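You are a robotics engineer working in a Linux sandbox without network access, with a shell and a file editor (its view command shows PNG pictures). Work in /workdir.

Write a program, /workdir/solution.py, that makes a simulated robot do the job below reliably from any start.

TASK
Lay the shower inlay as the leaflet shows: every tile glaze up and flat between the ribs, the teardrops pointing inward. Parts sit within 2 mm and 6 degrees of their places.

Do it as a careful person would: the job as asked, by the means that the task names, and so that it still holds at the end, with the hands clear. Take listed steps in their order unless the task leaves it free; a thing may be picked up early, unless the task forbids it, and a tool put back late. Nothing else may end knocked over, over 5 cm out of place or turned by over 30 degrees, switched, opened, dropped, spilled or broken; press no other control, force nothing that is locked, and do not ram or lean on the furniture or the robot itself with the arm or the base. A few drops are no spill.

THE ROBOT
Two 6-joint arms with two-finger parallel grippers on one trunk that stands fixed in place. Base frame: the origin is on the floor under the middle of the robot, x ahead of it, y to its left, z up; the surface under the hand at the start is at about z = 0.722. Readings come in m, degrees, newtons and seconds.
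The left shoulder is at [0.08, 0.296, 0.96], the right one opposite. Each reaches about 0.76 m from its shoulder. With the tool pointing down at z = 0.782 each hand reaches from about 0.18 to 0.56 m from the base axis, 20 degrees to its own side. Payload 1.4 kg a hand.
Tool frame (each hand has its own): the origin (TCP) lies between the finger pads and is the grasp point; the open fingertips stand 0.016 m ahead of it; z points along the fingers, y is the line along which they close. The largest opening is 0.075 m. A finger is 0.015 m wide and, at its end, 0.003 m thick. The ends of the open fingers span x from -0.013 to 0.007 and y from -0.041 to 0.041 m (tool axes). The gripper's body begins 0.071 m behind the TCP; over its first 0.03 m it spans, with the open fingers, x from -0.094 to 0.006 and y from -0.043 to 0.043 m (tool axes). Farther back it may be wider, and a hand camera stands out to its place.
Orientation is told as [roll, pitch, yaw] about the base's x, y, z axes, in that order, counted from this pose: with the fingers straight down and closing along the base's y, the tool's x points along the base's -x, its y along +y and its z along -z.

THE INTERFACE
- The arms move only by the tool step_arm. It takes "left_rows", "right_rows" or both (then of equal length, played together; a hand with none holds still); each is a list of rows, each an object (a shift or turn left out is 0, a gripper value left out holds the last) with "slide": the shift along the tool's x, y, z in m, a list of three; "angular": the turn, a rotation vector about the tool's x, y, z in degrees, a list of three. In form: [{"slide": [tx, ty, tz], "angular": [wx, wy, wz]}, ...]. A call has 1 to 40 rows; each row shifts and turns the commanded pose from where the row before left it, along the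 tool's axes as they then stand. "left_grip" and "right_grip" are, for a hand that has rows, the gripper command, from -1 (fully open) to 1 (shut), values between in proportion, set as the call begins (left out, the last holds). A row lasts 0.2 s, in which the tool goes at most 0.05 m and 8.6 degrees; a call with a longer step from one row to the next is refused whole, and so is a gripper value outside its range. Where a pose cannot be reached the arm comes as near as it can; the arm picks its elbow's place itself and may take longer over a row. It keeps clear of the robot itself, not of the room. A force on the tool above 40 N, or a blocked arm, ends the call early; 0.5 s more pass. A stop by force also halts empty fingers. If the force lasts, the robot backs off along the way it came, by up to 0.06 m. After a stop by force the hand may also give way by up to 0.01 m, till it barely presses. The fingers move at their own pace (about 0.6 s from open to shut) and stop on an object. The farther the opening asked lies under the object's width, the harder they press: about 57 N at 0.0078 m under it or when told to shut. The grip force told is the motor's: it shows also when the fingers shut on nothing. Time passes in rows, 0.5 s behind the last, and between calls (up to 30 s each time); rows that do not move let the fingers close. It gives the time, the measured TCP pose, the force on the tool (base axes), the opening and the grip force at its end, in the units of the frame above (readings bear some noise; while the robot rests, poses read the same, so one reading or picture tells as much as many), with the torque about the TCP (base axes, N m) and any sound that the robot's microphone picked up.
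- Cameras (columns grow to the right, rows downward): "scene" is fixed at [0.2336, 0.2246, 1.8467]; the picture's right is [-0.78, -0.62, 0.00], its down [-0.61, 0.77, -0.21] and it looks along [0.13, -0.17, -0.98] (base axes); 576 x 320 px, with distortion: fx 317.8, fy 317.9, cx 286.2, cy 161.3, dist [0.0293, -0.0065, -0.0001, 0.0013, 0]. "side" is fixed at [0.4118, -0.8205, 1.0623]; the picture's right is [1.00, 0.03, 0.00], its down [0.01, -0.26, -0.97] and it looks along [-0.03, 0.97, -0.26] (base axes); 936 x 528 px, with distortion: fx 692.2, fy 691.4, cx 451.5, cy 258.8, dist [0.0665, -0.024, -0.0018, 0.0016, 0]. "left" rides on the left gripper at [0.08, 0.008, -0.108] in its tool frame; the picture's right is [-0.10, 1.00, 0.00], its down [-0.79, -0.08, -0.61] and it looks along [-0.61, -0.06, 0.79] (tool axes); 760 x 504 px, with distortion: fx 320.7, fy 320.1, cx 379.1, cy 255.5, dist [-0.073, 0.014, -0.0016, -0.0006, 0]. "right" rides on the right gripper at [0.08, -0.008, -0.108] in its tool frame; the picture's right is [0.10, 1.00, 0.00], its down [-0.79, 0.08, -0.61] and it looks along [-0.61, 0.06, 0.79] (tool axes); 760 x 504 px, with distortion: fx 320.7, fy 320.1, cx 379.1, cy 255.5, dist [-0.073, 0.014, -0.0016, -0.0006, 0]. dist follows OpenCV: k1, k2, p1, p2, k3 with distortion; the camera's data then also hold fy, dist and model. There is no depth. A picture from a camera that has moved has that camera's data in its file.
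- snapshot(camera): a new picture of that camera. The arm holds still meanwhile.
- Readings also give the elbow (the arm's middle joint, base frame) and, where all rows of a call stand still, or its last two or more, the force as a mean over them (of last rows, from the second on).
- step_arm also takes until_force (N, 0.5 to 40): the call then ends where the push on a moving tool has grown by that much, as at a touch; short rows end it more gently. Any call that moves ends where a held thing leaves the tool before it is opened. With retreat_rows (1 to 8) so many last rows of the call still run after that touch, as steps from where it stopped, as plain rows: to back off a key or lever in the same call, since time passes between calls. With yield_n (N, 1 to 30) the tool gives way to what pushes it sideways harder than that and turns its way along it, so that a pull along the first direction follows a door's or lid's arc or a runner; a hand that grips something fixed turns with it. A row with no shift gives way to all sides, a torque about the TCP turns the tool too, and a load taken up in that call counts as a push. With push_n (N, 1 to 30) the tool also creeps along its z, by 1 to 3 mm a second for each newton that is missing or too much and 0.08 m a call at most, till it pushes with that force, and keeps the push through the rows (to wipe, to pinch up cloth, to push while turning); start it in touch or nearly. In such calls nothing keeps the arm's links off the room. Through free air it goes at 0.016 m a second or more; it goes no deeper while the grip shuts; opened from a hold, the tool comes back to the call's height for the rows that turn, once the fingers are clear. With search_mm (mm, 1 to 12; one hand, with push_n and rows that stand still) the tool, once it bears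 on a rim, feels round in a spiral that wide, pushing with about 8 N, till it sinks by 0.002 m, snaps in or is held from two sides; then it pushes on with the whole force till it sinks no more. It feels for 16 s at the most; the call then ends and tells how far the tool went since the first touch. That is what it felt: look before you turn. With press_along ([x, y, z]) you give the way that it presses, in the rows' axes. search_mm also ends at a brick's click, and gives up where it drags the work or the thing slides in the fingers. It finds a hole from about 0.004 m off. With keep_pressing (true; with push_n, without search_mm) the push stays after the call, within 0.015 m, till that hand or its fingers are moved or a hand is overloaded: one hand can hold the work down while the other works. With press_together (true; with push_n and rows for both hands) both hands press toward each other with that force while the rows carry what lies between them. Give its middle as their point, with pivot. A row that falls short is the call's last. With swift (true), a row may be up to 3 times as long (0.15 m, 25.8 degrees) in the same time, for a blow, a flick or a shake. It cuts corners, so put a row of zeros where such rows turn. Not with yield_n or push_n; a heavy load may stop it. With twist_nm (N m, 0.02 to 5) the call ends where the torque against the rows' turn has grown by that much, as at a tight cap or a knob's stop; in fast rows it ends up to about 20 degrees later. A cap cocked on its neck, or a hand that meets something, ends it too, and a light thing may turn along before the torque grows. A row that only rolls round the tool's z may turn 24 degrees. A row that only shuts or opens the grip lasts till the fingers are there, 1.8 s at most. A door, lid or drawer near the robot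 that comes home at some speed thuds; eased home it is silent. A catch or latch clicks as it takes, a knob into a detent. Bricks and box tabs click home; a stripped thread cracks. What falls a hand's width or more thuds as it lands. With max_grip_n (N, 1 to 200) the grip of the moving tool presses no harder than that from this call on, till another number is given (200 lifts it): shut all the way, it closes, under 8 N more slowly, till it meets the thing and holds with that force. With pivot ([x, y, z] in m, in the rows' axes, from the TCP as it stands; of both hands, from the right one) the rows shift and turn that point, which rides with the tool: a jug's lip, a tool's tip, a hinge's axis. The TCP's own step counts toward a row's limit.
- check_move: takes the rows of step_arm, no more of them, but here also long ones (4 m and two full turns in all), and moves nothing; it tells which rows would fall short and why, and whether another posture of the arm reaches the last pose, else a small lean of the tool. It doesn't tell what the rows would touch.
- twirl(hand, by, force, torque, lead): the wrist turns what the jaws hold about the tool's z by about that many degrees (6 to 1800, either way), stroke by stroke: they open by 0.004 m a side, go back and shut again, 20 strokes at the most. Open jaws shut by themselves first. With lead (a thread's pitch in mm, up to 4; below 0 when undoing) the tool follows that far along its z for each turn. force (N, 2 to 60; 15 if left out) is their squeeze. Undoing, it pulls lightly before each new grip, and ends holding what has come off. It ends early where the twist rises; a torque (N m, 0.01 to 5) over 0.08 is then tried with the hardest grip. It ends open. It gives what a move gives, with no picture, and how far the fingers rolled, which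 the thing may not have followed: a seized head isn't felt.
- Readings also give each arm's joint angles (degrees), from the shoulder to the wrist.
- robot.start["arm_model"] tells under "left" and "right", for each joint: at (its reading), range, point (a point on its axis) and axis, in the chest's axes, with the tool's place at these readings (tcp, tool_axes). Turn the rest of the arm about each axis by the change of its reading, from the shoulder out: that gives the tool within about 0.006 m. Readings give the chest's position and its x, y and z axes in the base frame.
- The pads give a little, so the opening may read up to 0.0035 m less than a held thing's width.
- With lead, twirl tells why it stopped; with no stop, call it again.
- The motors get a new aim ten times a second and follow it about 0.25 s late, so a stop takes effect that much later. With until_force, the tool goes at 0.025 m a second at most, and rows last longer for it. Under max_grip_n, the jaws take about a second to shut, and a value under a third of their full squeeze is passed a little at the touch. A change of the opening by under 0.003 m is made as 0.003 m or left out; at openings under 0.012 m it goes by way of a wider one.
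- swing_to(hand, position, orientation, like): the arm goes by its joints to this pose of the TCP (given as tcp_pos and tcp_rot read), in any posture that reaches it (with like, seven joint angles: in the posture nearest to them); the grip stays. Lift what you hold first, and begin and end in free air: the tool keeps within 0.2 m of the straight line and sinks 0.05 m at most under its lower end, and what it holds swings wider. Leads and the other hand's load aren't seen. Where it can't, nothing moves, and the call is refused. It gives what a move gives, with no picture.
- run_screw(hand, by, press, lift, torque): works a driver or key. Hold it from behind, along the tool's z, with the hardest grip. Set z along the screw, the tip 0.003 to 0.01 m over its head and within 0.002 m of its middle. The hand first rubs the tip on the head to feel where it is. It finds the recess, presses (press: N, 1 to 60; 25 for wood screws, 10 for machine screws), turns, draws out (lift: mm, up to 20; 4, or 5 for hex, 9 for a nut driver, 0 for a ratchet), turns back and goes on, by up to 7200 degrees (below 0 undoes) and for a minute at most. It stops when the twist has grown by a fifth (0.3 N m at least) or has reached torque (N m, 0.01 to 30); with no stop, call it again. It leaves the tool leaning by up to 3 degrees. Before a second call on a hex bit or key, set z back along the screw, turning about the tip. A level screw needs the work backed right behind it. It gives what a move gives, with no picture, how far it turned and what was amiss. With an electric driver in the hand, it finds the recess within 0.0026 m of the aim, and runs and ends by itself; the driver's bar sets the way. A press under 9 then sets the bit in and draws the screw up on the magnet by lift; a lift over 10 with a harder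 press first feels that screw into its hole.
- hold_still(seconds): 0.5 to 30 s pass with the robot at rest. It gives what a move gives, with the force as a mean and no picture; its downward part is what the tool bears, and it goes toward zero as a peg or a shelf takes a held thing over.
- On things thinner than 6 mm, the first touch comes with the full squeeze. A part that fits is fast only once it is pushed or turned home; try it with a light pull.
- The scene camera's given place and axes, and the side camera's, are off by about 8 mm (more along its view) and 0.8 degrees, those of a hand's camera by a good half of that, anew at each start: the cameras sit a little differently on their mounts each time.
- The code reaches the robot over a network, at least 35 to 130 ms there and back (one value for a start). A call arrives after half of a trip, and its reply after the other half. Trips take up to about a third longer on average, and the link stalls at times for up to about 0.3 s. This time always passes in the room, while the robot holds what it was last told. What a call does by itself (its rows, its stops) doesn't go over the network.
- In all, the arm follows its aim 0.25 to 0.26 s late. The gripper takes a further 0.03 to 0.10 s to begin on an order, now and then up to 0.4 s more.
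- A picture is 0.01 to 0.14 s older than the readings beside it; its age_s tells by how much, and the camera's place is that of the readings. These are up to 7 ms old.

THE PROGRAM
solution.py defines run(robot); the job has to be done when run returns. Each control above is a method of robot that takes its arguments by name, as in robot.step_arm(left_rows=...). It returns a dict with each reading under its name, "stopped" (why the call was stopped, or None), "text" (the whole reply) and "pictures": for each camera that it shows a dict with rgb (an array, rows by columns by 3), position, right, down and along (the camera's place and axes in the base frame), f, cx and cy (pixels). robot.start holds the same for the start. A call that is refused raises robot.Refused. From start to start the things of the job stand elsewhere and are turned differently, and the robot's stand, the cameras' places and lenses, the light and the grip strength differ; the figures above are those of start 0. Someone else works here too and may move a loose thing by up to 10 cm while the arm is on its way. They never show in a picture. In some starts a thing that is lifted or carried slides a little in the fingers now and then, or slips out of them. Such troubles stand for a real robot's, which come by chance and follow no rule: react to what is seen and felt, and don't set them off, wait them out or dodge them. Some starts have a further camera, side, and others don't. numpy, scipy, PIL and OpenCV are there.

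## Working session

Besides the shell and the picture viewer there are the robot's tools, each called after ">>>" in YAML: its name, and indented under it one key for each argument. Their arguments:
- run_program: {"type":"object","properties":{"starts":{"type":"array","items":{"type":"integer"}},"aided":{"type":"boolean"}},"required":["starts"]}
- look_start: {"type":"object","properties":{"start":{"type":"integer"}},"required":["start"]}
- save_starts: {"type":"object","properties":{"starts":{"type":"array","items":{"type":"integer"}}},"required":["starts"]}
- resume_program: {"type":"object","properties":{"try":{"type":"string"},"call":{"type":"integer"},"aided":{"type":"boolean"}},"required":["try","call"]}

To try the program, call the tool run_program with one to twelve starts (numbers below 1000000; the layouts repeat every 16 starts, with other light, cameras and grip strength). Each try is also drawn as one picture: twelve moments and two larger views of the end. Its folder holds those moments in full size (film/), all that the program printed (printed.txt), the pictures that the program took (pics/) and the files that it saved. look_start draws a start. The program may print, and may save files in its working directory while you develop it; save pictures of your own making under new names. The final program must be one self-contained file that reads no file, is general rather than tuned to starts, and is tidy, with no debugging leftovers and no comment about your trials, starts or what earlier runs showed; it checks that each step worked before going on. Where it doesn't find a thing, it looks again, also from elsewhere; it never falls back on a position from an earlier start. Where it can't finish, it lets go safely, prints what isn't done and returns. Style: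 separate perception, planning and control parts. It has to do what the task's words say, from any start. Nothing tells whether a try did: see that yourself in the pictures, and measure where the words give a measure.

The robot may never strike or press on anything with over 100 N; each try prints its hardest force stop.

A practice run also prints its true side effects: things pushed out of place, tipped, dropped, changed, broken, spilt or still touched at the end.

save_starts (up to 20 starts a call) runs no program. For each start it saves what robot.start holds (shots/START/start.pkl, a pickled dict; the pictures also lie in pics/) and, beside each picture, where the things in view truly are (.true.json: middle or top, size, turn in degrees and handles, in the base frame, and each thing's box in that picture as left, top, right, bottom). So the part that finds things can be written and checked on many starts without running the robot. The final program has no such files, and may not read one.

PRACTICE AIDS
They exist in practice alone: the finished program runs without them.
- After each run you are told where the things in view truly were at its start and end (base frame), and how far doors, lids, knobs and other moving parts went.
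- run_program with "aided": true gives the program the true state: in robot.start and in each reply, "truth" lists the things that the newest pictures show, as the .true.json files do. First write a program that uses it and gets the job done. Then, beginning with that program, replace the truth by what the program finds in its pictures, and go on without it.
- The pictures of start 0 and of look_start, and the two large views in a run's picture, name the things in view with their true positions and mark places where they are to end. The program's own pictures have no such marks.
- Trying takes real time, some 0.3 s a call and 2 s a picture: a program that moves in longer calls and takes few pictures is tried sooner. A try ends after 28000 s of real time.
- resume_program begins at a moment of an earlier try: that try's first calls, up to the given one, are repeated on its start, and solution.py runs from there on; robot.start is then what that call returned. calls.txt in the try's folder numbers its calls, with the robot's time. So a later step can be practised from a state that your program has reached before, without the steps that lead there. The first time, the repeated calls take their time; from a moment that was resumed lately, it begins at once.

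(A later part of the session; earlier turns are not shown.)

```bash
cd /workdir && cat src/30_vision.py
```

```text
# ======================================================================================
# Perception: pictures and edge fits
# ======================================================================================

OPPONENT = np.array([[0.2, 0.2, 0.2], [0.7, -0.7, 0.0], [0.3, 0.3, -0.6]], np.float32)
TONES = np.array(list(COLOURS.values())) @ OPPONENT.T
GLAZES = [MATERIALS.index(kind) for kind in SHAPES]


def camera_pose(picture):
    u, _, vt = np.linalg.svd(np.c_[picture["right"], picture["down"], picture["along"]])
    return pose(u @ vt, picture["position"])


def pick_pixels(image, pixels):
    pixels = pixels.astype(np.float32)
    return cv2.remap(image, pixels, None, cv2.INTER_CUBIC, borderMode=cv2.BORDER_REPLICATE)


def finger_outlines(opening):
    return [(FINGER + [0, opening / 2, 0]) * [1, side, 1] for side in (-1, 1)]


class View:
    """A hand camera's picture, with the hand's pose and how uncertain that pose is."""

    def __init__(self, picture, hand, covariance, mount, opening):
        self.rgb = np.asarray(picture["rgb"])
        self.tones = cv2.GaussianBlur(self.rgb.astype(np.float32) @ OPPONENT.T, (0, 0), 0.6)
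        self.focal = np.array([picture["f"], picture.get("fy", picture["f"])])
        self.centre = np.array([picture["cx"], picture["cy"]])
        self.distortion = list(picture.get("dist", [0] * 4))[:4]
        self.hand, self.covariance = hand, covariance
        self.mount, self.opening = mount, opening
        self.free = self._beside_gripper()
        self.sure = self.on_tray = False

    def camera(self):
        return self.hand @ self.mount

    def project(self, points):
        """Pixels of points given in the camera's frame."""
        k1, k2, p1, p2 = self.distortion
        depth = np.maximum(points[..., 2], 1e-3)
        x, y = np.clip(points[..., 0] / depth, -2, 2), np.clip(points[..., 1] / depth, -2, 2)
        r = x * x + y * y
        gain = 1 + r * (k1 + r * k2) + 2 * (p1 * y + p2 * x)
        return np.stack([x * gain + p2 * r, y * gain + p1 * r], -1) * self.focal + self.centre

    def pixels_of(self, points):
        return self.project(apply(invert(self.camera()), points))

    def is_free(self, pixels):
        last = np.array(self.free.shape[::-1]) - 1
        index = np.clip(np.round(pixels).astype(int), 0, last)
        return self.free[index[..., 1], index[..., 0]]

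    def _beside_gripper(self):
        covered = np.zeros(self.rgb.shape[:2], np.uint8)
        covered[[0, -1]] = covered[:, [0, -1]] = 1
        half = max(self.opening / 2 + 25 * MM, 50 * MM)
        body = np.array([[-4 * MM, -half, 70 * MM], [-4 * MM, half, 70 * MM],
                         [60 * MM, half, 110 * MM], [60 * MM, -half, 110 * MM]])
        for outline in finger_outlines(self.opening) + [body]:
            if outline is not body:
                outline = np.r_[outline, outline[[-1, 0]] + [50 * MM, 0, 35 * MM]]
            pixels = self.project(apply(invert(self.mount), outline))
            cv2.fillPoly(covered, [np.round(pixels).astype(np.int32)], 1)
        return cv2.dilate(covered, cv2.getStructuringElement(cv2.MORPH_ELLIPSE, (7, 7))) == 0


def first_hits(solids, directions):
    """For rays (x, y, 1) from the camera: the index of the nearest solid, or -1, and its depth."""
    order = np.argsort(directions[:, 0])
    rays = np.c_[directions[order], np.ones(len(order))]
    across = rays[:, 0].copy()
    depth, hit = np.full(len(rays), np.inf), np.full(len(rays), -1)
    for number, (solid, frame) in enumerate(solids):
        corners = apply(frame, solid.corners)
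        if corners[:, 2].max() < 0.01:
            continue
        outline = corners[:, :2] / np.maximum(corners[:, 2:], 1e-3)
        low, high = outline.min(0), outline.max(0)
        first, last = np.searchsorted(across, (low[0], high[0]))
        down = rays[first:last, 1]
        near = first + np.flatnonzero((down >= low[1]) & (down <= high[1]))
        if not len(near):
            continue
        normals = solid.planes[:, :3] @ frame[:3, :3].T
        slope = normals @ rays[near].T + 1e-12
        reach = (normals @ frame[:3, 3] - solid.planes[:, 3])[:, None] / slope
        enter = np.where(slope < 0, reach, 0).max(0)
        closer = (enter < np.where(slope > 0, reach, np.inf).min(0)) & (enter < depth[near])
        depth[near[closer]], hit[near[closer]] = enter[closer], number
    hit[order], depth[order] = hit.copy(), depth.copy()
    return hit, depth


def solids_of(bodies, camera):
    frames = [invert(camera) @ body.pose for body in bodies]
    return [(solid, frame) for body, frame in zip(bodies, frames) for solid in body.model.solids]


def materials_of(solids, hit):
    return np.array([solid.material for solid, _ in solids] + [MATERIALS.index("wood")])[hit]


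class Edges:
    """The points at which the fitted bodies should show an edge in a view."""

    STEP = 3.0
    PROBES = np.array([-1.6, -0.3, 0.5, 2.0])

    def __init__(self, view, fitted, others):
        bodies = list(fitted) + list(others)
        solids = solids_of(bodies, view.camera())
        first = np.cumsum([0] + [len(body.model.solids) for body in bodies])
        rows = np.concatenate([self._outline(view, body.model, solids[first[k]][1], k, first[k])
                               for k, body in enumerate(fitted)])
        probes = rows[:, 6:8] + self.PROBES[:, None, None] * rows[:, 8:10] / view.focal[0]
        hit = first_hits(solids, probes.reshape(-1, 2))[0].reshape(4, -1)
        material = materials_of(solids, hit)
        rimmed = np.isin(material[1], GLAZES) & (hit[2] == hit[1] - 1)
        clean = ((hit[1] == rows[:, 11]) & (material[0] == material[1])
                 & (material[1] != material[2]) & ((material[2] == material[3]) | rimmed))
        rows = rows[clean]
        self.points, self.tangents, self.outward = rows[:, :3], rows[:, 3:6], rows[:, 8:10]
        self.owner = rows[:, 10].astype(int)
        self.inside, self.outside = material[1::2, clean]

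    def _outline(self, view, model, frame, owner, first):
        sight = invert(frame)[:3, 3] - model.points
        rim = np.flatnonzero((sight * model.left).sum(1) * (sight * model.right).sum(1) < 0)
        points = apply(frame, model.points[rim])
        tangents = model.tangents[rim] @ frame[:3, :3].T
        pixels = view.project(points)
        scale = norm(view.project(points + tangents * MM) - pixels) / MM + 1e-9
        stride = np.clip(np.round(self.STEP / scale / model.SPACING), 1, 99)
        keep = ((points[:, 2] > 0.02) & view.is_free(pixels) & (model.rank[rim] % stride == 0)
                & (model.to_corner[rim] * scale > 1.8))
        rim, points, tangents = rim[keep], points[keep], tangents[keep]
        normal = np.cross(points, tangents)
        bulge = (model.left[rim] + model.right[rim]) @ frame[:3, :3].T
        outward = unit(normal[:, :2]) * np.sign((normal * bulge).sum(1))[:, None]
        return np.c_[points, tangents, points[:, :2] / points[:, 2:], outward,
                     np.full(len(rim), owner), first + model.solid[rim]]

    def place(self, frames, vectors, shifted=True):
        """Carry each point or direction by the frame of the body that it belongs to."""
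        own = np.array(frames)[self.owner]
        return np.einsum("nij,nj->ni", own[:, :3, :3], vectors) + own[:, :3, 3] * shifted


def search_edges(view, pixels, normals, contrast, reach):
    """How far along each normal a step of the given colour contrast lies, and how clear it is."""
    steps = np.arange(-reach - 1.5, reach + 1.51, 0.5)
    line = pixels[:, None] + steps[:, None] * normals[:, None]
    along = (normals @ [[0, 1], [-1, 0]])[:, None]
    profile = sum(pick_pixels(view.tones, line + k * along) for k in (-1, 0, 1)) / 3
    level = np.einsum("ntc,nc->nt", profile, unit(contrast))
    fall = level[:, :-4] - level[:, 4:]
    before, here, after = fall[:, :-2], fall[:, 1:-1], fall[:, 2:]
    steps = steps[3:-3]
    merit = here * (here >= before) * (here >= after) * np.exp(-0.5 * (steps / reach) ** 2)
    best = np.arange(len(pixels)), merit.argmax(1)
    bend = np.minimum(before[best] - 2 * here[best] + after[best], -1e-6)
    offset = steps[best[1]] + np.clip(0.25 * (before[best] - after[best]) / bend, -0.5, 0.5)
    clarity = np.clip((here[best] / np.maximum(norm(contrast), 30) - 0.08) / 0.22, 0, 1)
    return offset, clarity * (merit.max(1) > 0)


def match_edges(view, edges, pixels, normals, reach):
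    """Search for a model's edges. A glaze may shine, and what lies beside it may be in shadow."""
    inside, outside = TONES[edges.inside], TONES[edges.outside]
    glazed = np.isin(edges.inside, GLAZES)
    shown = pick_pixels(view.tones, (pixels - (reach + 1.5) * normals)[:, None])[:, 0]
    inside[glazed] = shown[glazed]
    offset, clarity = search_edges(view, pixels, normals, inside - outside, reach)
    near = np.flatnonzero(glazed & (edges.outside != MATERIALS.index("wood")))
    if len(near):
        shadow, depth = search_edges(view, pixels[near], normals[near], (inside - outside / 4)[near], reach)
        better = (depth > clarity[near] + 0.3) | (depth > 0.7) & (np.abs(shadow) < np.abs(offset[near]) - 0.5)
        offset[near[better]], clarity[near[better]] = shadow[better], depth[better]
    return pixels + offset[:, None] * normals, clarity


def pixel_gradient(view, points, normals):
    base = view.project(points)
    return np.stack([((view.project(points + 1e-6 * axis) - base) * normals).sum(1) * 1e6
                     for axis in np.eye(3)], 1)


def fit(view, bodies, others=(), reaches=(6, 4, 2.5, 2), hold_camera=False):
    """Move the hand and the bodies, each within its spread, till their edges meet the picture's.

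    The unknowns are the hand's twist and, for each body, its twist and an offset in pixels
    that takes up the blur. Sets each body's score: the share of its edges that was found.
    """
    count = 6 + 7 * len(bodies)
    prior = np.zeros((count, count))
    prior[:6, :6] = np.eye(6) * 1e14 if hold_camera else np.linalg.inv(view.covariance)
    for k, body in enumerate(bodies):
        deviation = np.r_[np.full(6, 1e-7) if body.spread is None else body.spread, 0.2]
        block = slice(6 + 7 * k, 13 + 7 * k)
        axes = np.eye(7)
        axes[:3, :3] = axes[3:6, 3:6] = (view.hand if body.in_hand else body.pose)[:3, :3]
        prior[block, block] = axes @ np.diag(deviation ** -2.0) @ axes.T
        body.score, body.seen = 0.0, 0
    hand_before, poses_before = view.hand, [body.pose for body in bodies]
    free = np.array([not body.in_hand for body in bodies])
    state, edges = np.zeros(count), None
    for turn, reach in enumerate(reaches):
        if turn % 2 == 0:
            edges = Edges(view, bodies, others)
        if len(edges.owner) < 4:
            return
        frames = [invert(view.camera()) @ body.pose for body in bodies]
        if turn % 2 == 0:
            local = edges.place(invert(frames), edges.points)
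            tangents = edges.tangents
        points = edges.place(frames, local)
        pixels = view.project(points)
        normals = unit(view.project(points + 1e-5 * tangents) - pixels) @ [[0, 1], [-1, 0]]
        normals *= np.sign((normals * edges.outward).sum(1))[:, None]
        found, clarity = match_edges(view, edges, pixels, normals, reach)
        for step in range(4):
            camera = view.camera()
            world = edges.place([body.pose for body in bodies], local)
            points = apply(invert(camera), world)
            miss = ((found - view.project(points)) * normals).sum(1) - state[12::7][edges.owner]
            weight = clarity / (1 + (miss / max(0.5, 0.5 * reach * 0.6 ** step)) ** 2)
            slope = pixel_gradient(view, points, normals) @ camera[:3, :3].T
            origins = np.array([body.pose[:3, 3] for body in bodies])[edges.owner]
            by_hand = -np.c_[np.cross(world - view.hand[:3, 3], slope), slope]
            by_body = np.c_[np.cross(world - origins, slope), slope, np.ones(len(miss))]
            jacobian = np.c_[by_hand * free[edges.owner, None], by_body]
            normal, pull = prior.copy(), -prior @ state
            for k in np.unique(edges.owner):
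                own = edges.owner == k
                index = np.r_[:6, 6 + 7 * k:13 + 7 * k]
                weighted = jacobian[own].T * weight[own]
                normal[np.ix_(index, index)] += weighted @ jacobian[own]
                pull[index] += weighted @ miss[own]
            state += np.linalg.solve(normal, pull)
            view.hand = displace(hand_before, state[:6])
            for k, body in enumerate(bodies):
                body.pose = displace(poses_before[k], state[6 + 7 * k:])
                if body.in_hand:
                    body.pose = view.hand @ invert(hand_before) @ body.pose
    if not hold_camera:
        view.covariance = np.linalg.inv(normal)[:6, :6]
    for k, body in enumerate(bodies):
        own = edges.owner == k
        body.seen = own.sum()
        body.score = (clarity * (np.abs(miss) < 1))[own].sum() / max(body.seen, 1)
    return edges, pixels, miss, clarity


def finger_points(opening):
    """Points along both fingers' outlines, and the outlines' directions there."""
    points, tangents = [], []
    for side, outline in zip((-1, 1), finger_outlines(opening)):
        for start, end, count in zip(outline, outline[1:], (18, 5, 2, 10, 14)):
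            part = np.arange(1, count + 1)[:, None] / (count + 1)
            points.append(start + part * (end - start))
            tangents.append(np.tile(side * (end - start), (count, 1)))
    return np.concatenate(points), unit(np.concatenate(tangents))


def find_mount(views):
    """The camera's pose on the hand, from the fingers' outlines at several openings."""
    def outline(view, frame):
        points, tangents = finger_points(view.opening)
        seen = apply(frame, points)
        pixels = view.project(seen)
        along = view.project(apply(frame, points + 1e-5 * tangents)) - pixels
        return seen, pixels, unit(along) @ [[0, -1], [1, 0]]

    nominal = invert(views[0].mount)
    lateral, depth = np.arange(-14, 14.1, 1) * MM, np.arange(-32, 32.1, 2) * MM
    grid = np.array(list(itertools.product(lateral, lateral, depth)))
    merit = 0
    for view in views:
        seen, _, normals = outline(view, nominal)
        light = cv2.GaussianBlur(np.minimum(view.tones[..., 0], 70), (0, 0), 1.5)
        pixels = view.project(seen[::2] + grid[:, None]).astype(np.float32)
        for axis, gradient in enumerate(np.gradient(light)[::-1]):
            merit = merit + cv2.remap(gradient, pixels, None, cv2.INTER_LINEAR) @ normals[::2, axis]
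    state = np.r_[0, 0, 0, grid[merit.argmax()]]
    prior = np.diag(np.r_[[0.5 * DEG] * 3, [8 * MM] * 3] ** -2.0)
    for reach in (4, 3, 3, 2, 2, 2):
        frame = displace(nominal, state)
        normal, pull, hits = prior.copy(), -prior @ state, []
        for view in views:
            seen, pixels, normals = outline(view, frame)
            darker = np.tile([-40.0, 0, 0], (len(seen), 1))
            miss, clarity = search_edges(view, pixels, normals, darker, reach)
            slope = pixel_gradient(view, seen, normals)
            jacobian = np.c_[np.cross(seen - frame[:3, 3], slope), slope]
            weighted = jacobian.T * 4 * clarity / (1 + (2 * miss / reach) ** 2)
            normal += weighted @ jacobian
            pull += weighted @ miss
            hits.append(clarity * (np.abs(miss) < 0.8))
        state += np.linalg.solve(normal, pull)
    return invert(displace(nominal, state)), np.mean(hits)
```

```bash
cd /workdir && cat src/40_detect.py src/45_world.py
```

```text
# ======================================================================================
# Perception: finding things
# ======================================================================================

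class TopView:
    """A view redrawn as seen from above on a level plane; rows run along x, columns along y."""

    def __init__(self, view, height, step, radius=0.42):
        camera = view.camera()
        above = camera[2, 3] - height
        radius = min(radius, 2.6 * above)
        self.step, self.corner = step, camera[:2, 3] - radius
        line = np.arange(0, 2 * radius, step, dtype=np.float32) - np.float32(radius)
        x, y = np.meshgrid(line, line, indexing="ij")
        sight = np.stack([x, y, np.full_like(x, -above)], -1) @ camera[:3, :3].astype(np.float32)
        pixels = view.project(sight)
        self.valid = view.is_free(pixels) & (sight[..., 2] > 0.02) & (np.hypot(x, y) < radius)
        self.rgb = pick_pixels(cv2.GaussianBlur(view.rgb, (0, 0), 0.8), pixels).astype(np.float32)

    def point(self, cell):
        return self.corner + np.asarray(cell) * self.step

    def cell(self, point):
        return (np.asarray(point)[..., :2] - self.corner) / self.step


def disc(diameter):
    return cv2.getStructuringElement(cv2.MORPH_ELLIPSE, (diameter, diameter))


def tray_stencil(yaw, scale, step):
    half, fine = int(0.17 / step), 4
    image = np.zeros(((2 * half + 1) * fine,) * 2, np.float32)
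    for solid in TRAY_MODEL.solids:
        if solid.edges:
            cells = (solid.corners @ attitude(yaw).T)[:, 1::-1] * scale / step + half + 0.5
            cv2.fillConvexPoly(image, cv2.convexHull((cells * fine).astype(np.int32)), 1.0)
    image = cv2.resize(image, None, fx=1 / fine, fy=1 / fine, interpolation=cv2.INTER_AREA)
    image = cv2.GaussianBlur(image, (0, 0), 1.0)
    return unit((image - image.mean()).ravel()).reshape(image.shape)


def guess_trays(view):
    """Likely poses of the tray, from the thin coloured lines of its ribs and rim."""
    top = TopView(view, FLOOR + RIDGE, MM)
    tones = top.rgb @ OPPONENT.T
    lines = cv2.morphologyEx(norm(tones[..., 1:]), cv2.MORPH_TOPHAT, disc(11))
    lines = np.minimum(lines, 30) * cv2.erode(top.valid.astype(np.uint8), disc(7))
    lines = cv2.resize(lines, None, fx=0.5, fy=0.5, interpolation=cv2.INTER_AREA)
    margin = int(0.17 / (2 * MM))
    lines = np.pad(cv2.GaussianBlur(lines, (0, 0), 1.0), margin)
    eye, guesses = view.camera()[:3, 3], []
    for yaw, scale in itertools.product(np.arange(-90, 90, 4.5) * DEG, (0.94, 1, 1.06)):
        match = cv2.matchTemplate(lines, tray_stencil(yaw, scale, 2 * MM), cv2.TM_CCORR)
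        cell = np.array(np.unravel_index(match.argmax(), match.shape))
        middle = eye + (np.r_[top.point(2 * cell + 0.5), FLOOR] - eye) / scale
        guesses.append((match.max(), flat(*middle, yaw)))
    return [where for _, where in sorted(guesses, key=lambda guess: -guess[0])[:4]]


def tints(rgb):
    """Logarithms of red over green, of blue over green and of green."""
    red, green, blue = np.moveaxis(np.log(np.maximum(rgb, 0) + 8), -1, 0)
    return np.stack([red - green, blue - green, green], -1)


def wood_tint(top):
    samples = tints(top.rgb[::3, ::3][top.valid[::3, ::3]])
    tint = tints(np.array(COLOURS["wood"], np.float32))
    for width in (0.15, 0.12, 0.1, 0.08):
        near = samples[norm(samples[:, :2] - tint[:2]) < width]
        tint = np.median(near, axis=0) if len(near) > 200 else tint
    return tint


def peaks(merit, floor, apart):
    best = (merit > floor) & (merit == cv2.dilate(merit, np.ones((apart, apart))))
    cells = np.argwhere(best)
    return cells[np.argsort(-merit[best])][:14]


def guess_tiles(top, wood):
    """Shapes and rough poses of patches that have a tile's size and lie on bare wood."""
    tint = tints(top.rgb) - wood
    unlike = np.clip((norm(tint[..., :2]) - 0.08) / 0.1, 0, 1)
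    unlike = np.maximum(unlike, np.clip((-tint[..., 2] - 0.7) / 0.3, 0, 1)) * top.valid

    def share(image, kernel):
        kernel = kernel.astype(np.float32) / kernel.sum()
        seen = cv2.filter2D(top.valid.astype(np.float32), -1, kernel, borderType=0)
        total = cv2.filter2D(image.astype(np.float32), -1, kernel, borderType=0)
        return total / np.maximum(seen, 1e-3), seen

    guesses = []
    for shape, bright in (("octagon", 0), ("dot", 1)):
        size = SIZES[shape][0]
        line = np.arange(-int(0.9 * size / top.step) - 3, int(0.9 * size / top.step) + 4) * top.step
        radius = np.hypot(*np.meshgrid(line, line))
        ring = (radius > 0.55 * size + 4 * MM) & (radius < 0.55 * size + 12 * MM)
        inside, seen = share(unlike, radius < 0.5 * size)
        merit = (inside - share(unlike, ring)[0]) * (seen > 0.7)
        guesses += [(shape, top.point(cell), None) for cell in peaks(merit, 0.42, 13)]
    green = ((tint[..., 0] < -0.3) & (tint[..., 1] < 0.1 - 0.25 * tint[..., 0]) & top.valid)
    count, labels, stats, _ = cv2.connectedComponentsWithStats(green.astype(np.uint8))
    for label in np.flatnonzero(stats[:, cv2.CC_STAT_AREA] * top.step ** 2 > 900 * MM ** 2):
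        points = top.point(np.argwhere(labels == label))
        axes = np.linalg.svd(points - points.mean(0), full_matrices=False)[2]
        low, high = np.percentile(points @ axes.T, (0.3, 99.7), axis=0)
        length, width = high - low
        missing = SIZES["strip"][0] - length
        if width < 24 * MM and -20 * MM < missing < 110 * MM:
            for end in (0,) if missing < 10 * MM else (-0.5, 0.5):
                middle = ((low + high) / 2 + [end * missing, 0]) @ axes
                guesses.append(("strip", middle, np.arctan2(axes[0, 1], axes[0, 0])))
    return guesses


def face_tints(view, tile, points):
    """The tints at points of a tile's glaze, and which of these points show."""
    pixels = view.pixels_of(apply(tile.pose, np.c_[points, np.full(len(points), tile.height)]))
    rgb = pick_pixels(view.rgb, pixels[:, None])[:, 0].astype(np.float32)
    return tints(rgb), view.is_free(pixels)


def circle(radius, count=48):
    angle = np.arange(count) * 2 * np.pi / count
    return radius * np.c_[np.cos(angle), np.sin(angle)]


def glaze_kind(view, tile, wood):
    """Which glaze a tile has, by its tint beside the wood's; glare only makes it paler."""
    if tile.shape == "strip":
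        return "green"
    tint, shows = face_tints(view, tile, circle(0.41 * tile.width if tile.shape == "octagon" else 5 * MM))
    if shows.mean() < 0.4:
        return None
    redder, bluer, lighter = np.median(tint[shows], axis=0) - wood
    if tile.shape == "dot":
        if bluer < -0.1 and lighter > -0.4:
            return "yellow"
        return "black" if -0.35 < redder < 0.05 and 0.08 < bluer < 0.55 and lighter < 0.1 else None
    if redder > 0.05:
        return "red"
    if bluer > 0.5 or drop_heading(view, tile) is not None:
        return "blue"
    return "white" if lighter > 0 and bluer > 0.1 and shows.mean() > 0.6 else None


def drop_heading(view, tile):
    """The turn from a blue tile's x to its teardrop's tip, or None where that is unclear."""
    points = np.concatenate([circle(radius) for radius in np.arange(4, 23, 2) * MM])
    tint, shows = face_tints(view, tile, points)
    if shows.mean() < 0.6:
        return None
    turns, matches = np.arange(8) * 45 * DEG, []
    for turn in turns:
        x, y = (points[shows] @ attitude(turn)[:2, :2]).T / MM
        drop = (np.hypot(x + 8.5, y) < 12) | ((x > -4) & (np.abs(y) < 0.445 * (21 - x)))
        matches.append(np.corrcoef(drop, -tint[shows, 1])[0, 1])
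    second, best = np.sort(matches)[-2:]
    return turns[np.argmax(matches)] if best > max(0.7, second + 0.1) else None


def outline_yaw(view, tile):
    """The turn about the vertical at which the glaze's outline meets the strongest edges."""
    corners = tile_outline(tile.shape, 0.4 * MM)
    part = np.linspace(0.1, 0.9, 7)[:, None, None]
    rim = (corners + part * (np.roll(corners, 1, axis=0) - corners)).reshape(-1, 2)
    turns = np.arange(12) / 12 * 2 * np.pi / SYMMETRY[tile.shape]
    merits = []
    for turn in turns:
        frame = tile.pose @ flat(0, 0, tile.height, turn)
        sides = [view.pixels_of(apply(frame, np.c_[rim + side * unit(rim), 0 * rim[:, 0]]))
                 for side in (-1.2 * MM, 1.2 * MM)]
        inner, outer = pick_pixels(view.tones, np.array(sides))
        merits.append((norm(inner - outer) * view.is_free(sides[1])).sum())
    return turns[np.argmax(merits)]


def lies_on_wood(view, tile, wood):
    """Whether enough of the tile shows, with bare wood on every side that shows."""
    corners = tile_outline(tile.shape)
    part = np.linspace(0.05, 0.95, 10)[:, None, None]
    rim = (corners + part * (np.roll(corners, 1, axis=0) - corners)).swapaxes(0, 1)
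    if face_tints(view, tile, rim.reshape(-1, 2))[1].mean() < (0.8 if tile.shape == "dot" else 0.5):
        return False
    bare = []
    for side in rim:
        around = prism(side + 13 * MM * unit(side.mean(0)), 0, tile.height)
        pixels = view.pixels_of(apply(tile.pose, around)).reshape(2, -1, 2)
        tint = tints(pick_pixels(view.rgb, pixels).astype(np.float32)) - wood
        like = (norm(tint[..., :2]) < 0.16).any(0)[view.is_free(pixels).all(0)]
        bare.append(like.mean() if len(like) > 2 else 1.0)
    return min(bare[1::2]) > 0.3 if tile.shape == "strip" else np.mean(bare) > 0.4


def find_tiles(view, tray):
    """The tiles that lie on the table in this view."""
    top = TopView(view, TABLE + 10 * MM, 2 * MM)
    wood, eye, tiles = wood_tint(top), view.camera()[:3, 3], []
    for shape, point, yaw in guess_tiles(top, wood):
        height = SIZES[shape][2]
        seen_at = 0.8 * height if yaw is None else height
        point = point + (eye[:2] - point) * (seen_at - 10 * MM) / (eye[2] - TABLE - 10 * MM)
        where = flat(*point, TABLE, yaw or 0.0)
        if (np.abs(invert(tray.pose) @ where)[:2, 3] < OUTER + 4 * MM).all():
            continue
        sample = {"strip": "green", "octagon": "white", "dot": "black"}[shape]
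        tile = Tile(sample, where, spread(0.3, 10, 4, 0.3))
        fit(view, [tile], reaches=(5, 3), hold_camera=True)
        if yaw is None:
            tile.pose = tile.pose @ flat(0, 0, 0, outline_yaw(view, tile))
        fit(view, [tile], reaches=(3, 2), hold_camera=True)
        least = 0.72 if shape == "dot" else 0.86
        if tile.score < least or tile.seen < 10 or not lies_on_wood(view, tile, wood):
            continue
        tile.kind = glaze_kind(view, tile, wood)
        turn = drop_heading(view, tile) if tile.kind == "blue" else 0.0
        if tile.kind and turn is not None:
            tile.model, tile.pose = TILE_MODELS[tile.kind], tile.pose @ flat(0, 0, 0, turn)
            tiles.append(tile)
    kept = []
    for tile in sorted(tiles, key=lambda tile: (tile.shape == "dot", -tile.score)):
        if all(gap_between(tile.footprint(), other.footprint()) > -5 * MM for other in kept):
            kept.append(tile)
    return kept


# ======================================================================================
# Perception: what is known of the table
# ======================================================================================

class Slot:
    """A place in the tray, and the kind of tile that the leaflet puts there."""

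    def __init__(self, kind, u, v, turn=0.0):
        self.kind, self.local = kind, flat(u, v, 0, turn)
        self.filled, self.nudges = False, 0

    def __str__(self):
        return "{} tile at ({:.0f}, {:.0f}) mm in the tray".format(self.kind, *self.local[:2, 3] / MM)


def leaflet_steps():
    signs = list(itertools.product((1, -1), repeat=2))
    return [
        [Slot("green", s * CHANNEL, 0, 90 * DEG) for s in (1, -1)],
        [Slot("red", 0, s * PITCH / 2) for s in (1, -1)],
        [Slot("white", 0, s * 1.5 * PITCH) for s in (1, -1)]
        + [Slot("white", s * PITCH, t * PITCH / 2) for s, t in signs],
        [Slot("blue", s * PITCH, t * 1.5 * PITCH, np.arctan2(-t, -s)) for s, t in signs],
        [Slot("black", s * PITCH / 2, t * PITCH, 45 * DEG) for s, t in signs]
        + [Slot("yellow", s * PITCH / 2, 0, 45 * DEG) for s in (1, -1)],
    ]


def share_in_view(view, tile):
    outline = tile_outline(tile.shape)
    points = np.concatenate([outline * part for part in (0.3, 0.65, 1.0)])
    return face_tints(view, tile, points)[1].mean()


def sight_range(view, points):
    """The camera's distance from points, counted longer for a slanting sight."""
    sight = view.camera()[:3, 3] - points
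    return norm(sight) ** 2 / np.maximum(sight[..., 2], 0.01)


def on_the_table(where):
    return flat(*where[:2, 3], TABLE, angles_of(where)[0])


def agree(bodies):
    """Whether a fair part of these bodies' edges lies on bodies that fit the picture well."""
    good = sum(body.seen for body in bodies if body.score > 0.55)
    return good > max(12, 0.4 * sum(body.seen for body in bodies))


class World:
    """The tray, its slots and the loose tiles, kept up to date from the hands' pictures."""

    LAID = spread(0.2, 0.5, 0.45, 0.15)
    LOOSE = spread(0.15, 2, 3, 0.15)
    HELD = np.array([0.6 * DEG, 1.2 * DEG, 0.6 * DEG, 2.5 * MM, 0.3 * MM, 0.7 * MM])
    CELLS = np.array(list(itertools.product(np.arange(0.2, 0.8, 0.04), np.arange(-0.6, 0.61, 0.04), [TABLE])))

    def __init__(self):
        self.tray, self.loose, self.mirages = None, [], []
        self.steps = leaflet_steps()
        self.slots = [slot for step in self.steps for slot in step]
        self.doubt = np.zeros(len(self.CELLS))

    def empty(self):
        return [slot for slot in self.slots if not slot.filled]

    def missing(self):
        """The kinds of which fewer tiles are known than slots are left."""
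        return set(Counter(slot.kind for slot in self.empty()) - Counter(tile.kind for tile in self.loose))

    def stray(self):
        """The topmost of the loose tiles that lie on the tray or on something else, or None."""
        return max((tile for tile in self.loose if not tile.on_table()), key=Tile.top, default=None)

    def slot_under(self, tile):
        """The empty slot that a tile has only just missed, or None."""
        for slot in self.empty():
            offset = invert(self.place_of(slot)) @ tile.pose
            turn = wrap(angles_of(offset)[0], 2 * np.pi / (1 if tile.kind == "blue" else SYMMETRY[tile.shape]))
            if slot.kind == tile.kind and norm(offset[:2, 3]) < 7 * MM and abs(turn) < 14 * DEG:
                return slot
        return None

    def suspect(self, point, radius, weight=1.0):
        """Note that a tile may lie near this point."""
        self.doubt += weight * np.exp(-0.5 * (norm((self.CELLS - point)[:, :2]) / radius) ** 2)

    def least_known(self):
        """The point round which a missing tile most likely lies; asking again gives another."""
        nearness = np.exp(-0.5 * (norm(self.CELLS[:, None] - self.CELLS) / 0.07) ** 2)
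        best = (nearness @ self.doubt).argmax()
        self.doubt *= 1 - 0.5 * nearness[best]
        return self.CELLS[best]

    def place_of(self, slot):
        return self.tray.pose @ slot.local

    def laid(self):
        return [Tile(slot.kind, self.place_of(slot), self.LAID) for slot in self.slots if slot.filled]

    def find_tray(self, hand):
        """Fix the hand's pose by the tray; its first sighting sets the frame for both hands."""
        view = hand.view()
        start, covariance = view.hand, view.covariance

        def attempt(guess, reaches):
            tray = self.tray or Body(TRAY_MODEL, flat(*guess[:2, 3], FLOOR, angles_of(guess)[0]))
            turn = angles_of(invert(guess) @ tray.pose)[0]
            guess = guess @ flat(0, 0, 0, turn - wrap(turn, np.pi))
            view.hand, view.covariance = tray.pose @ invert(guess) @ start, covariance
            fit(view, [tray], reaches=reaches)
            return tray.score * (tray.seen > 150), start @ invert(view.hand) @ tray.pose

        def best(guesses, reaches):
            return max((attempt(guess, reaches) for guess in guesses), key=lambda result: result[0])

        _, seen = best(guess_trays(view), (12, 10, 8, 6, 4, 2.5))
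        lattice = itertools.product((-PITCH, 0, PITCH), repeat=2)
        score, seen = best([seen @ shift(u, v) for u, v in lattice], (3, 2))
        if score < 0.62:
            return False
        if self.tray is None:
            self.tray = Body(TRAY_MODEL, flat(*seen[:2, 3], FLOOR, angles_of(seen)[0]))
            self.suspect(seen[:3, 3], 0.3)
        attempt(seen, (3, 2))
        hand.calibration.learn(view)
        return True

    def look(self, hand, extra=(), search=False):
        """Take a picture, and fit the hand, the loose tiles and the extra bodies to it."""
        view = hand.view()
        start, covariance = view.hand, view.covariance
        known = [tile for tile in self.loose if share_in_view(view, tile) > 0.2]
        extra = list(extra) + ([hand.load] if hand.load else [])
        if hand.load:
            hand.load.pose = view.hand @ hand.grip
        before = [body.pose for body in extra]
        for reaches in ((7, 5, 3, 2), (16, 12, 9, 6, 4, 2.5)):
            marks = [Body(TRAY_MODEL, self.tray.pose)]
            marks += [tile for tile in self.laid() if share_in_view(view, tile) > 0]
            twins = [Tile(tile.kind, tile.pose, self.LOOSE) for tile in known]
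            fit(view, marks + twins + extra, reaches=reaches)
            view.sure = agree(marks + twins)
            if view.sure:
                hand.calibration.learn(view)
                break
            view.hand, view.covariance = start, covariance
            for body, where in zip(extra, before):
                body.pose = where
        view.on_tray = view.sure and agree(marks)
        for tile, twin in zip(known, twins):
            tile.score = twin.score * view.sure * (twin.seen >= 8)
            if tile.score > 0.7 and sight_range(view, tile.middle()) < max(tile.range, 0.3):
                tile.pose = on_the_table(twin.pose) if tile.on_table() else twin.pose
                tile.range = sight_range(view, tile.middle())
        if search:
            self._take_in(view, known, find_tiles(view, self.tray))
        return view

    def _take_in(self, view, known, found):
        """Drop the tiles that have left their places, and add or renew those that were found."""
        shows = [view.is_free(view.pixels_of(self.CELLS + [x, y, 0])) for x, y in circle(0.03, 4)]
        quality = np.clip((0.62 - sight_range(view, self.CELLS)) / 0.25, 0, 1)
        self.doubt *= 1 - 0.85 * np.all(shows, axis=0) * quality
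        for tile in known:
            if tile.score < 0.45 and share_in_view(view, tile) > 0.7 and sight_range(view, tile.middle()) < 0.5:
                self.lose(tile)
        for new in found:
            new.pose = on_the_table(new.pose)
            new.range = sight_range(view, new.middle()) / share_in_view(view, new)
            rivals = [tile for tile in self.loose
                      if gap_between(tile.footprint(), new.footprint()) < -3 * MM]
            if (all(new.range < 1.2 * tile.range for tile in rivals)
                    and all(norm(new.middle() - point) > 8 * MM for point in self.mirages)):
                self.loose = [tile for tile in self.loose if tile not in rivals] + [new]

    def lose(self, tile):
        self.loose = [other for other in self.loose if other is not tile]
        self.suspect(tile.middle(), 0.07)

    def nearest(self, tile, within):
        """The loose tile of the same kind that now lies where this one was, or None."""
        alike = [(norm(other.middle() - tile.middle()), k) for k, other in enumerate(self.loose)
                 if other.kind == tile.kind]
        return self.loose[min(alike)[1]] if alike and min(alike)[0] < within else None

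    def obstacles(self, but=None):
        """Outlines and top heights of what stands on the table."""
        parts = [(TRAY_OUTLINE, RIDGE)] + [(outline, RIM) for outline in BARS + TRIANGLES]
        return ([(carry_outline(self.tray.pose, outline), FLOOR + height) for outline, height in parts]
                + [(tile.footprint(), tile.top()) for tile in self.loose + self.laid() if tile is not but])
```

```bash
cd /workdir && cat src/50_kinematics.py src/60_paths.py
```

```text
# ======================================================================================
# Planning: the arm's kinematics and its errors
# ======================================================================================

HAND_IN_TOOL = pose(np.diag([-1.0, 1, -1]), (5 * MM, 0, 15.9 * MM))


class Arm:
    """Closed-form kinematics of one arm, for the hand's poses as the robot reads them."""

    LOW = np.array([-140, -80, 10, -86, -80, -116]) * DEG
    HIGH = np.array([140, 112, 157, 86, 80, 116]) * DEG
    BEND = 13.76 * DEG

    def __init__(self, start, side):
        model = start["arm_model"][side]
        points, axes = np.array(model["point"]), np.array(model["tool_axes"])
        self.base = points[0] * [1, 1, 0] + start["chest position"]
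        self.offset = norm((points[1] - points[0])[:2])
        wrist = points[6] + axes[2] * ((points[5] - points[6]) @ axes[2])
        self.links = norm(np.diff([points[1], points[3], points[4], wrist], axis=0))
        self.wrist = apply(invert(HAND_IN_TOOL), axes @ (wrist - model["tcp"]))

    def _plane(self, hands):
        """The arm's heading, and in its plane the hand's turn, its pitch and the forearm's end."""
        turn, last = hands[..., :3, :3], self.links[2]
        wrist = hands[..., :3, 3] + turn @ self.wrist - self.base
        heading = np.arctan2(wrist[..., 1], wrist[..., 0])
        turn = attitude(-heading) @ turn
        pitch = np.arctan2(-turn[..., 0, 2], -turn[..., 2, 2]) % (2 * np.pi)
        out = norm(wrist[..., :2]) - self.offset - last * np.sin(pitch)
        return heading, turn, pitch, out, wrist[..., 2] - last * np.cos(pitch)

    def stretch(self, hands):
        """By how far a pose lies beyond the straight arm."""
        return np.hypot(*self._plane(hands)[3:]) - self.links[:2].sum()

    def joints(self, hands):
        """Heading, shoulder, elbow, and the wrist's pitch, sway and roll."""
        upper, fore, _ = self.links
        heading, turn, pitch, out, up = self._plane(hands)
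        cosine = (out ** 2 + up ** 2 - upper ** 2 - fore ** 2) / (2 * upper * fore)
        elbow = np.arccos(np.clip(cosine, -1, 1))
        shoulder = np.arctan2(out, up) - np.arctan2(fore * np.sin(elbow), upper + fore * np.cos(elbow))
        level = np.cos(pitch)[..., None] * turn[..., 0, :] - np.sin(pitch)[..., None] * turn[..., 2, :]
        return np.stack([heading, shoulder, elbow, pitch - shoulder - elbow - self.BEND,
                         np.arcsin(np.clip(-turn[..., 1, 2], -1, 1)),
                         np.arctan2(level[..., 1], -level[..., 0])], -1)

    def hands(self, joints):
        heading, shoulder, elbow, pitch, sway, roll = np.moveaxis(joints, -1, 0)
        angles = np.stack([shoulder, shoulder + elbow, shoulder + elbow + pitch + self.BEND], -1)
        out, up = self.offset + np.sin(angles) @ self.links, np.cos(angles) @ self.links
        wrist = self.base + np.stack([out * np.cos(heading), out * np.sin(heading), up], -1)
        turn = attitude(heading, np.pi - angles[..., 2]) @ attitude(0.0, 0.0, sway) @ attitude(roll)
        return pose(turn, wrist - turn @ self.wrist)

    def nearest(self, hands, margin):
        """The poses that come of keeping every joint this far from its limits."""
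        joints = self.joints(hands)
        low, high = self.LOW + margin, self.HIGH - margin
        joints += (np.clip(joints, low, high) - joints)[..., 2:3] * [0, -0.5, 1, -0.5, 0, 0]
        return self.hands(np.clip(joints, low, high))

    def margin(self, hands):
        """How far the tightest joint is from its limit; below zero the pose is out of reach."""
        joints = self.joints(hands)
        return np.minimum(joints - self.LOW, self.HIGH - joints).min(-1)

    def error_basis(self, hands):
        """How each error of the arm twists the hand, and each error's usual size.

        The errors are the base's and the hand's misplacement and, for each joint, an offset,
        a sag under gravity, a wave over its turn and its play. The last twelve are short-lived.
        """
        joints = self.joints(hands)
        heading, shoulder, elbow, pitch = np.moveaxis(joints[..., :4], -1, 0)
        tip, turn = hands[..., :3, 3], hands[..., :3, :3]
        facing = attitude(heading)
        out, side, up = np.moveaxis(facing, -1, 0)

        def along(angle):
            return out * np.sin(angle)[..., None] + up * np.cos(angle)[..., None]

        def hinge(axis, point):
            return np.concatenate([axis, np.cross(axis, tip - point)], -1)

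        def slide(axis):
            return np.concatenate([0 * axis, axis], -1)

        last = shoulder + elbow + pitch + self.BEND
        points = [self.base + 0 * tip, self.base + self.offset * out]
        for length, angle in zip(self.links, (shoulder, shoulder + elbow, last)):
            points.append(points[-1] + length * along(angle))
        points.append(points[-1])
        axes = [up, side, side, side, along(last + np.pi / 2), turn[..., 2]]
        hinges = [hinge(axis, point) for axis, point in zip(axes, points)]
        masses = [(1.3, (points[1] + points[2]) / 2), (1.0, (points[2] + points[3]) / 2),
                  (0.85, (points[3] + points[4]) / 2), (0.7, tip + turn @ [0.035, 0, 0.105])]
        world = [axis + 0 * tip for axis in np.eye(3)]
        columns = [(hinge(axis, self.base), size) for axis, size in zip(world, (0.008, 0.008, 0.03))]
        columns += [(slide(axis), size) for axis, size in zip(world, (0.02, 0.02, 0.004))]
        for axis in np.moveaxis(turn, -1, 0):
            columns += [(hinge(axis, tip), 0.006), (slide(axis), 0.0015)]
        for k, (twist, size) in enumerate(zip(hinges, (0.02, 0.02, 0.02, 0.045, 0.035, 0.035))):
            columns += [(twist, size)] + [(twist * wave(joints[..., k, None]), 0.008)
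                                          for wave in (np.sin, np.cos)]
            if 0 < k < 5:
                load = sum(9.8 * mass * np.cross(centre - points[k], axes[k])[..., 2]
                           for mass, centre in masses[k - 1:])
                columns.append((twist * load[..., None], 0.003 if k < 3 else 0.01))
        columns += zip(hinges, np.array([0.1, 0.04, 0.05, 0.08, 0.08, 0.12]) * DEG)
        columns += [(hinge(axis, tip), 0.1 * DEG) for axis in world]
        columns += [(slide(axis), 0.45 * MM) for axis in world]
        return np.stack([twist for twist, _ in columns], -1), np.array([size for _, size in columns])


class Calibration:
    """A Kalman filter that learns where the hand truly is for a pose that the robot reads."""

    def __init__(self, arm, reading):
        self.arm, self.reading = arm, reading
        self.sizes = arm.error_basis(reading)[1]
        self.errors = np.zeros(len(self.sizes))
        self.covariance = np.diag(self.sizes ** 2)

    def moved(self, reading):
        travel = np.abs(self.arm.joints(reading) - self.arm.joints(self.reading))
        distance = norm(twist_between(self.reading, reading) * [0.15, 0.15, 0.15, 1, 1, 1])
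        kept = np.ones(len(self.errors))
        kept[-12:-6] = np.exp(-travel / (0.6 * DEG) - distance / 0.05)
        kept[-6:] = 0.97 * np.exp(-distance / 0.08)
        self.errors *= kept
        self.covariance = self.covariance * np.outer(kept, kept) + np.diag((1 - kept ** 2) * self.sizes ** 2)
        self.reading = reading

    def _twists(self, readings):
        return self.arm.error_basis(readings)[0] @ self.errors

    def true(self, reading):
        return displace(reading, self._twists(reading))

    def uncertainty(self):
        basis = self.arm.error_basis(self.reading)[0]
        return basis @ self.covariance @ basis.T

    def to_read(self, hands):
        """The poses to ask for so that the hand truly comes to these."""
        readings = hands
        for _ in range(2):
            twists = self._twists(readings)
            back = Rotation.from_rotvec(-twists[..., :3].reshape(-1, 3)).as_matrix()
            readings = pose(back.reshape(hands.shape[:-2] + (3, 3)) @ hands[..., :3, :3],
                            hands[..., :3, 3] - twists[..., 3:])
        return readings

    def learn(self, view):
        """Take in a view's fitted pose, whose fit began from this filter's forecast."""
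        basis = self.arm.error_basis(self.reading)[0]
        forecast = basis @ self.covariance @ basis.T
        gain = self.covariance @ basis.T @ np.linalg.inv(forecast)
        self.errors += gain @ (twist_between(self.reading, view.hand) - basis @ self.errors)
        self.covariance -= gain @ (forecast - view.covariance) @ gain.T
        self.covariance = (self.covariance + self.covariance.T) / 2


# ======================================================================================
# Planning: ways and viewpoints
# ======================================================================================

def polar(hand, where):
    """A pose as heading, distance and height of the fingertips, and yaw, lean and roll."""
    out = where[:2, 3] - hand.arm.base[:2]
    heading = np.arctan2(out[1], out[0])
    yaw, lean, roll = angles_of(where)
    return np.array([heading, norm(out), where[2, 3], wrap(yaw - heading), lean, roll])


def from_polar(hand, values):
    heading, distance, height, yaw, lean, roll = np.moveaxis(np.asarray(values), -1, 0)
    x, y = hand.arm.base[:2]
    position = np.stack([x + distance * np.cos(heading), y + distance * np.sin(heading), height], -1)
    return pose(attitude(heading + yaw, lean, roll), position)


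def route(hand, start, end, pace):
    """Poses to ask for on a way round the shoulder, drawn in where the arm would not reach."""
    first, last = polar(hand, start), polar(hand, end)
    part = np.linspace(0, 1, 41)[:, None]
    path = from_polar(hand, first + part * (last - first))
    room = trunk_clearance(path)
    path[:, 0, 3] += np.maximum(np.minimum(np.interp(part[:, 0], (0, 1), room[[0, -1]]), 0.02) - room, 0)
    margins = np.clip(hand.margin(path[[0, -1]]), 0, 6 * DEG)
    path = hand.arm.nearest(hand.calibration.to_read(path), np.interp(part, (0, 1), margins))
    steps = np.array([twist_between(*pair) for pair in zip(path, path[1:])])
    length = np.r_[0, np.cumsum(np.maximum(norm(steps[:, 3:]) / pace, norm(steps[:, :3]) / (7.5 * DEG)))]
    count = int(1.5 * length[-1]) + 2
    time = np.arange(1, count + 1) / count
    index = np.interp(time * time * (3 - 2 * time) * length[-1], length, np.arange(41))
    whole = np.minimum(index.astype(int), 39)
    return [displace(path[k], steps[k] * (i - k)) for i, k in zip(index, whole)]


def viewpoint(hand, point, distance, yaw, lean=0.0):
    """A pose within reach, near this yaw and lean, that shows the point clear of the fingers."""
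    options = np.array(list(itertools.product(
        np.arange(-180, 180, 15), np.arange(-20, 41, 10), np.arange(-30, 31, 10)))) * DEG
    turns = attitude(yaw + options[:, 0], *options[:, 1:].T)
    gaze = np.array([np.sin(15 * DEG), 0, -np.cos(15 * DEG)])
    hands = pose(turns, point - turns @ (hand.mount[:3, 3] + distance * gaze))
    slant = np.arccos(-(turns @ gaze)[:, 2])
    cost = slant + 0.25 * np.abs(options[:, 0]) + 0.8 * np.abs(options[:, 1] - lean)
    cost += 30 * np.maximum(8 * DEG - hand.margin(hands), 0)
    cost += 100 * np.maximum(TABLE + 0.05 - hands[:, 2, 3], 0)
    cost += 100 * np.maximum(0.01 - trunk_clearance(hands), 0)
    return hands[cost.argmin()]


def trunk_clearance(hands):
    """How far the camera and the gripper's body stay in front of the robot's trunk."""
    parts = np.array([[-0.075, 0, 0.125], [0, 0.025, 0.1], [0, -0.025, 0.1], [0.08, 0, 0.1]])
    return hands[..., 0, 3] + (hands[..., 0, :3] @ parts.T).min(-1) - 0.182


def hand_points(opening):
    """Points on the outside of the fingers, and on the lower corners of the body and camera."""
    finger = np.array([[-1.3, 2.7, 0], [0, 0, 0], [6.5, 3, 2.5], [13, 0, 5], [13, 3.5, 5],
                       [-1.3, 4.4, 10], [8, 4.4, 10], [17.5, 4.4, 10], [17.5, 0, 10],
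                       [-1.3, 6, 20], [12, 6, 20], [26.5, 6, 20], [-1.3, 7.6, 29],
                       [34.5, 7.6, 29], [49.5, 14, 46], [-1.5, 23, 66]]) * MM + [0, opening / 2, 0]
    body = np.array([[-1, 43, 85], [50, 43, 85], [99, 43, 85], [99, 0, 85],
                     [-92, 25, 108], [-92, 0, 108]]) * MM
    half = np.r_[finger, body]
    return np.r_[half, half * [1, -1, 1]]


def clearance(hands, points, obstacles):
    """The least distance, roughly, from these points of each hand to the table or an obstacle."""
    points = points @ hands[..., :3, :3].swapaxes(-1, -2) + hands[..., None, :3, 3]
    least = points[..., 2] - TABLE + MM
    low = least < 0.06
    near, gaps = points[low], least[low]
    first, last = near[:, :2].min(0, initial=9) - 0.01, near[:, :2].max(0, initial=-9) + 0.01
    for outline, top in obstacles:
        if (outline.max(0) > first).all() and (outline.min(0) < last).all():
            normals = outward_normals(outline)
            beside = (near[:, :2] @ normals.T - (outline * normals).sum(1)).max(1)
            gaps = np.minimum(gaps, np.maximum(beside, near[:, 2] - top))
    least[low] = gaps
    return least.min(-1)


def overhang(hands, free_till):
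    """How far the gripper would jut over the leaflet, which leans back behind the tiles."""
    parts = np.array([[0.099, 0.043, 0.085], [0.099, -0.043, 0.085], [0, 0.043, 0.085],
                      [0, -0.043, 0.085], [-0.092, 0, 0.108]])
    ahead = (hands[..., 0, :3] - 0.55 * hands[..., 2, :3]) @ parts.T
    return ahead.max(-1) - np.maximum(free_till - hands[..., 0, 3], 0.03)
```

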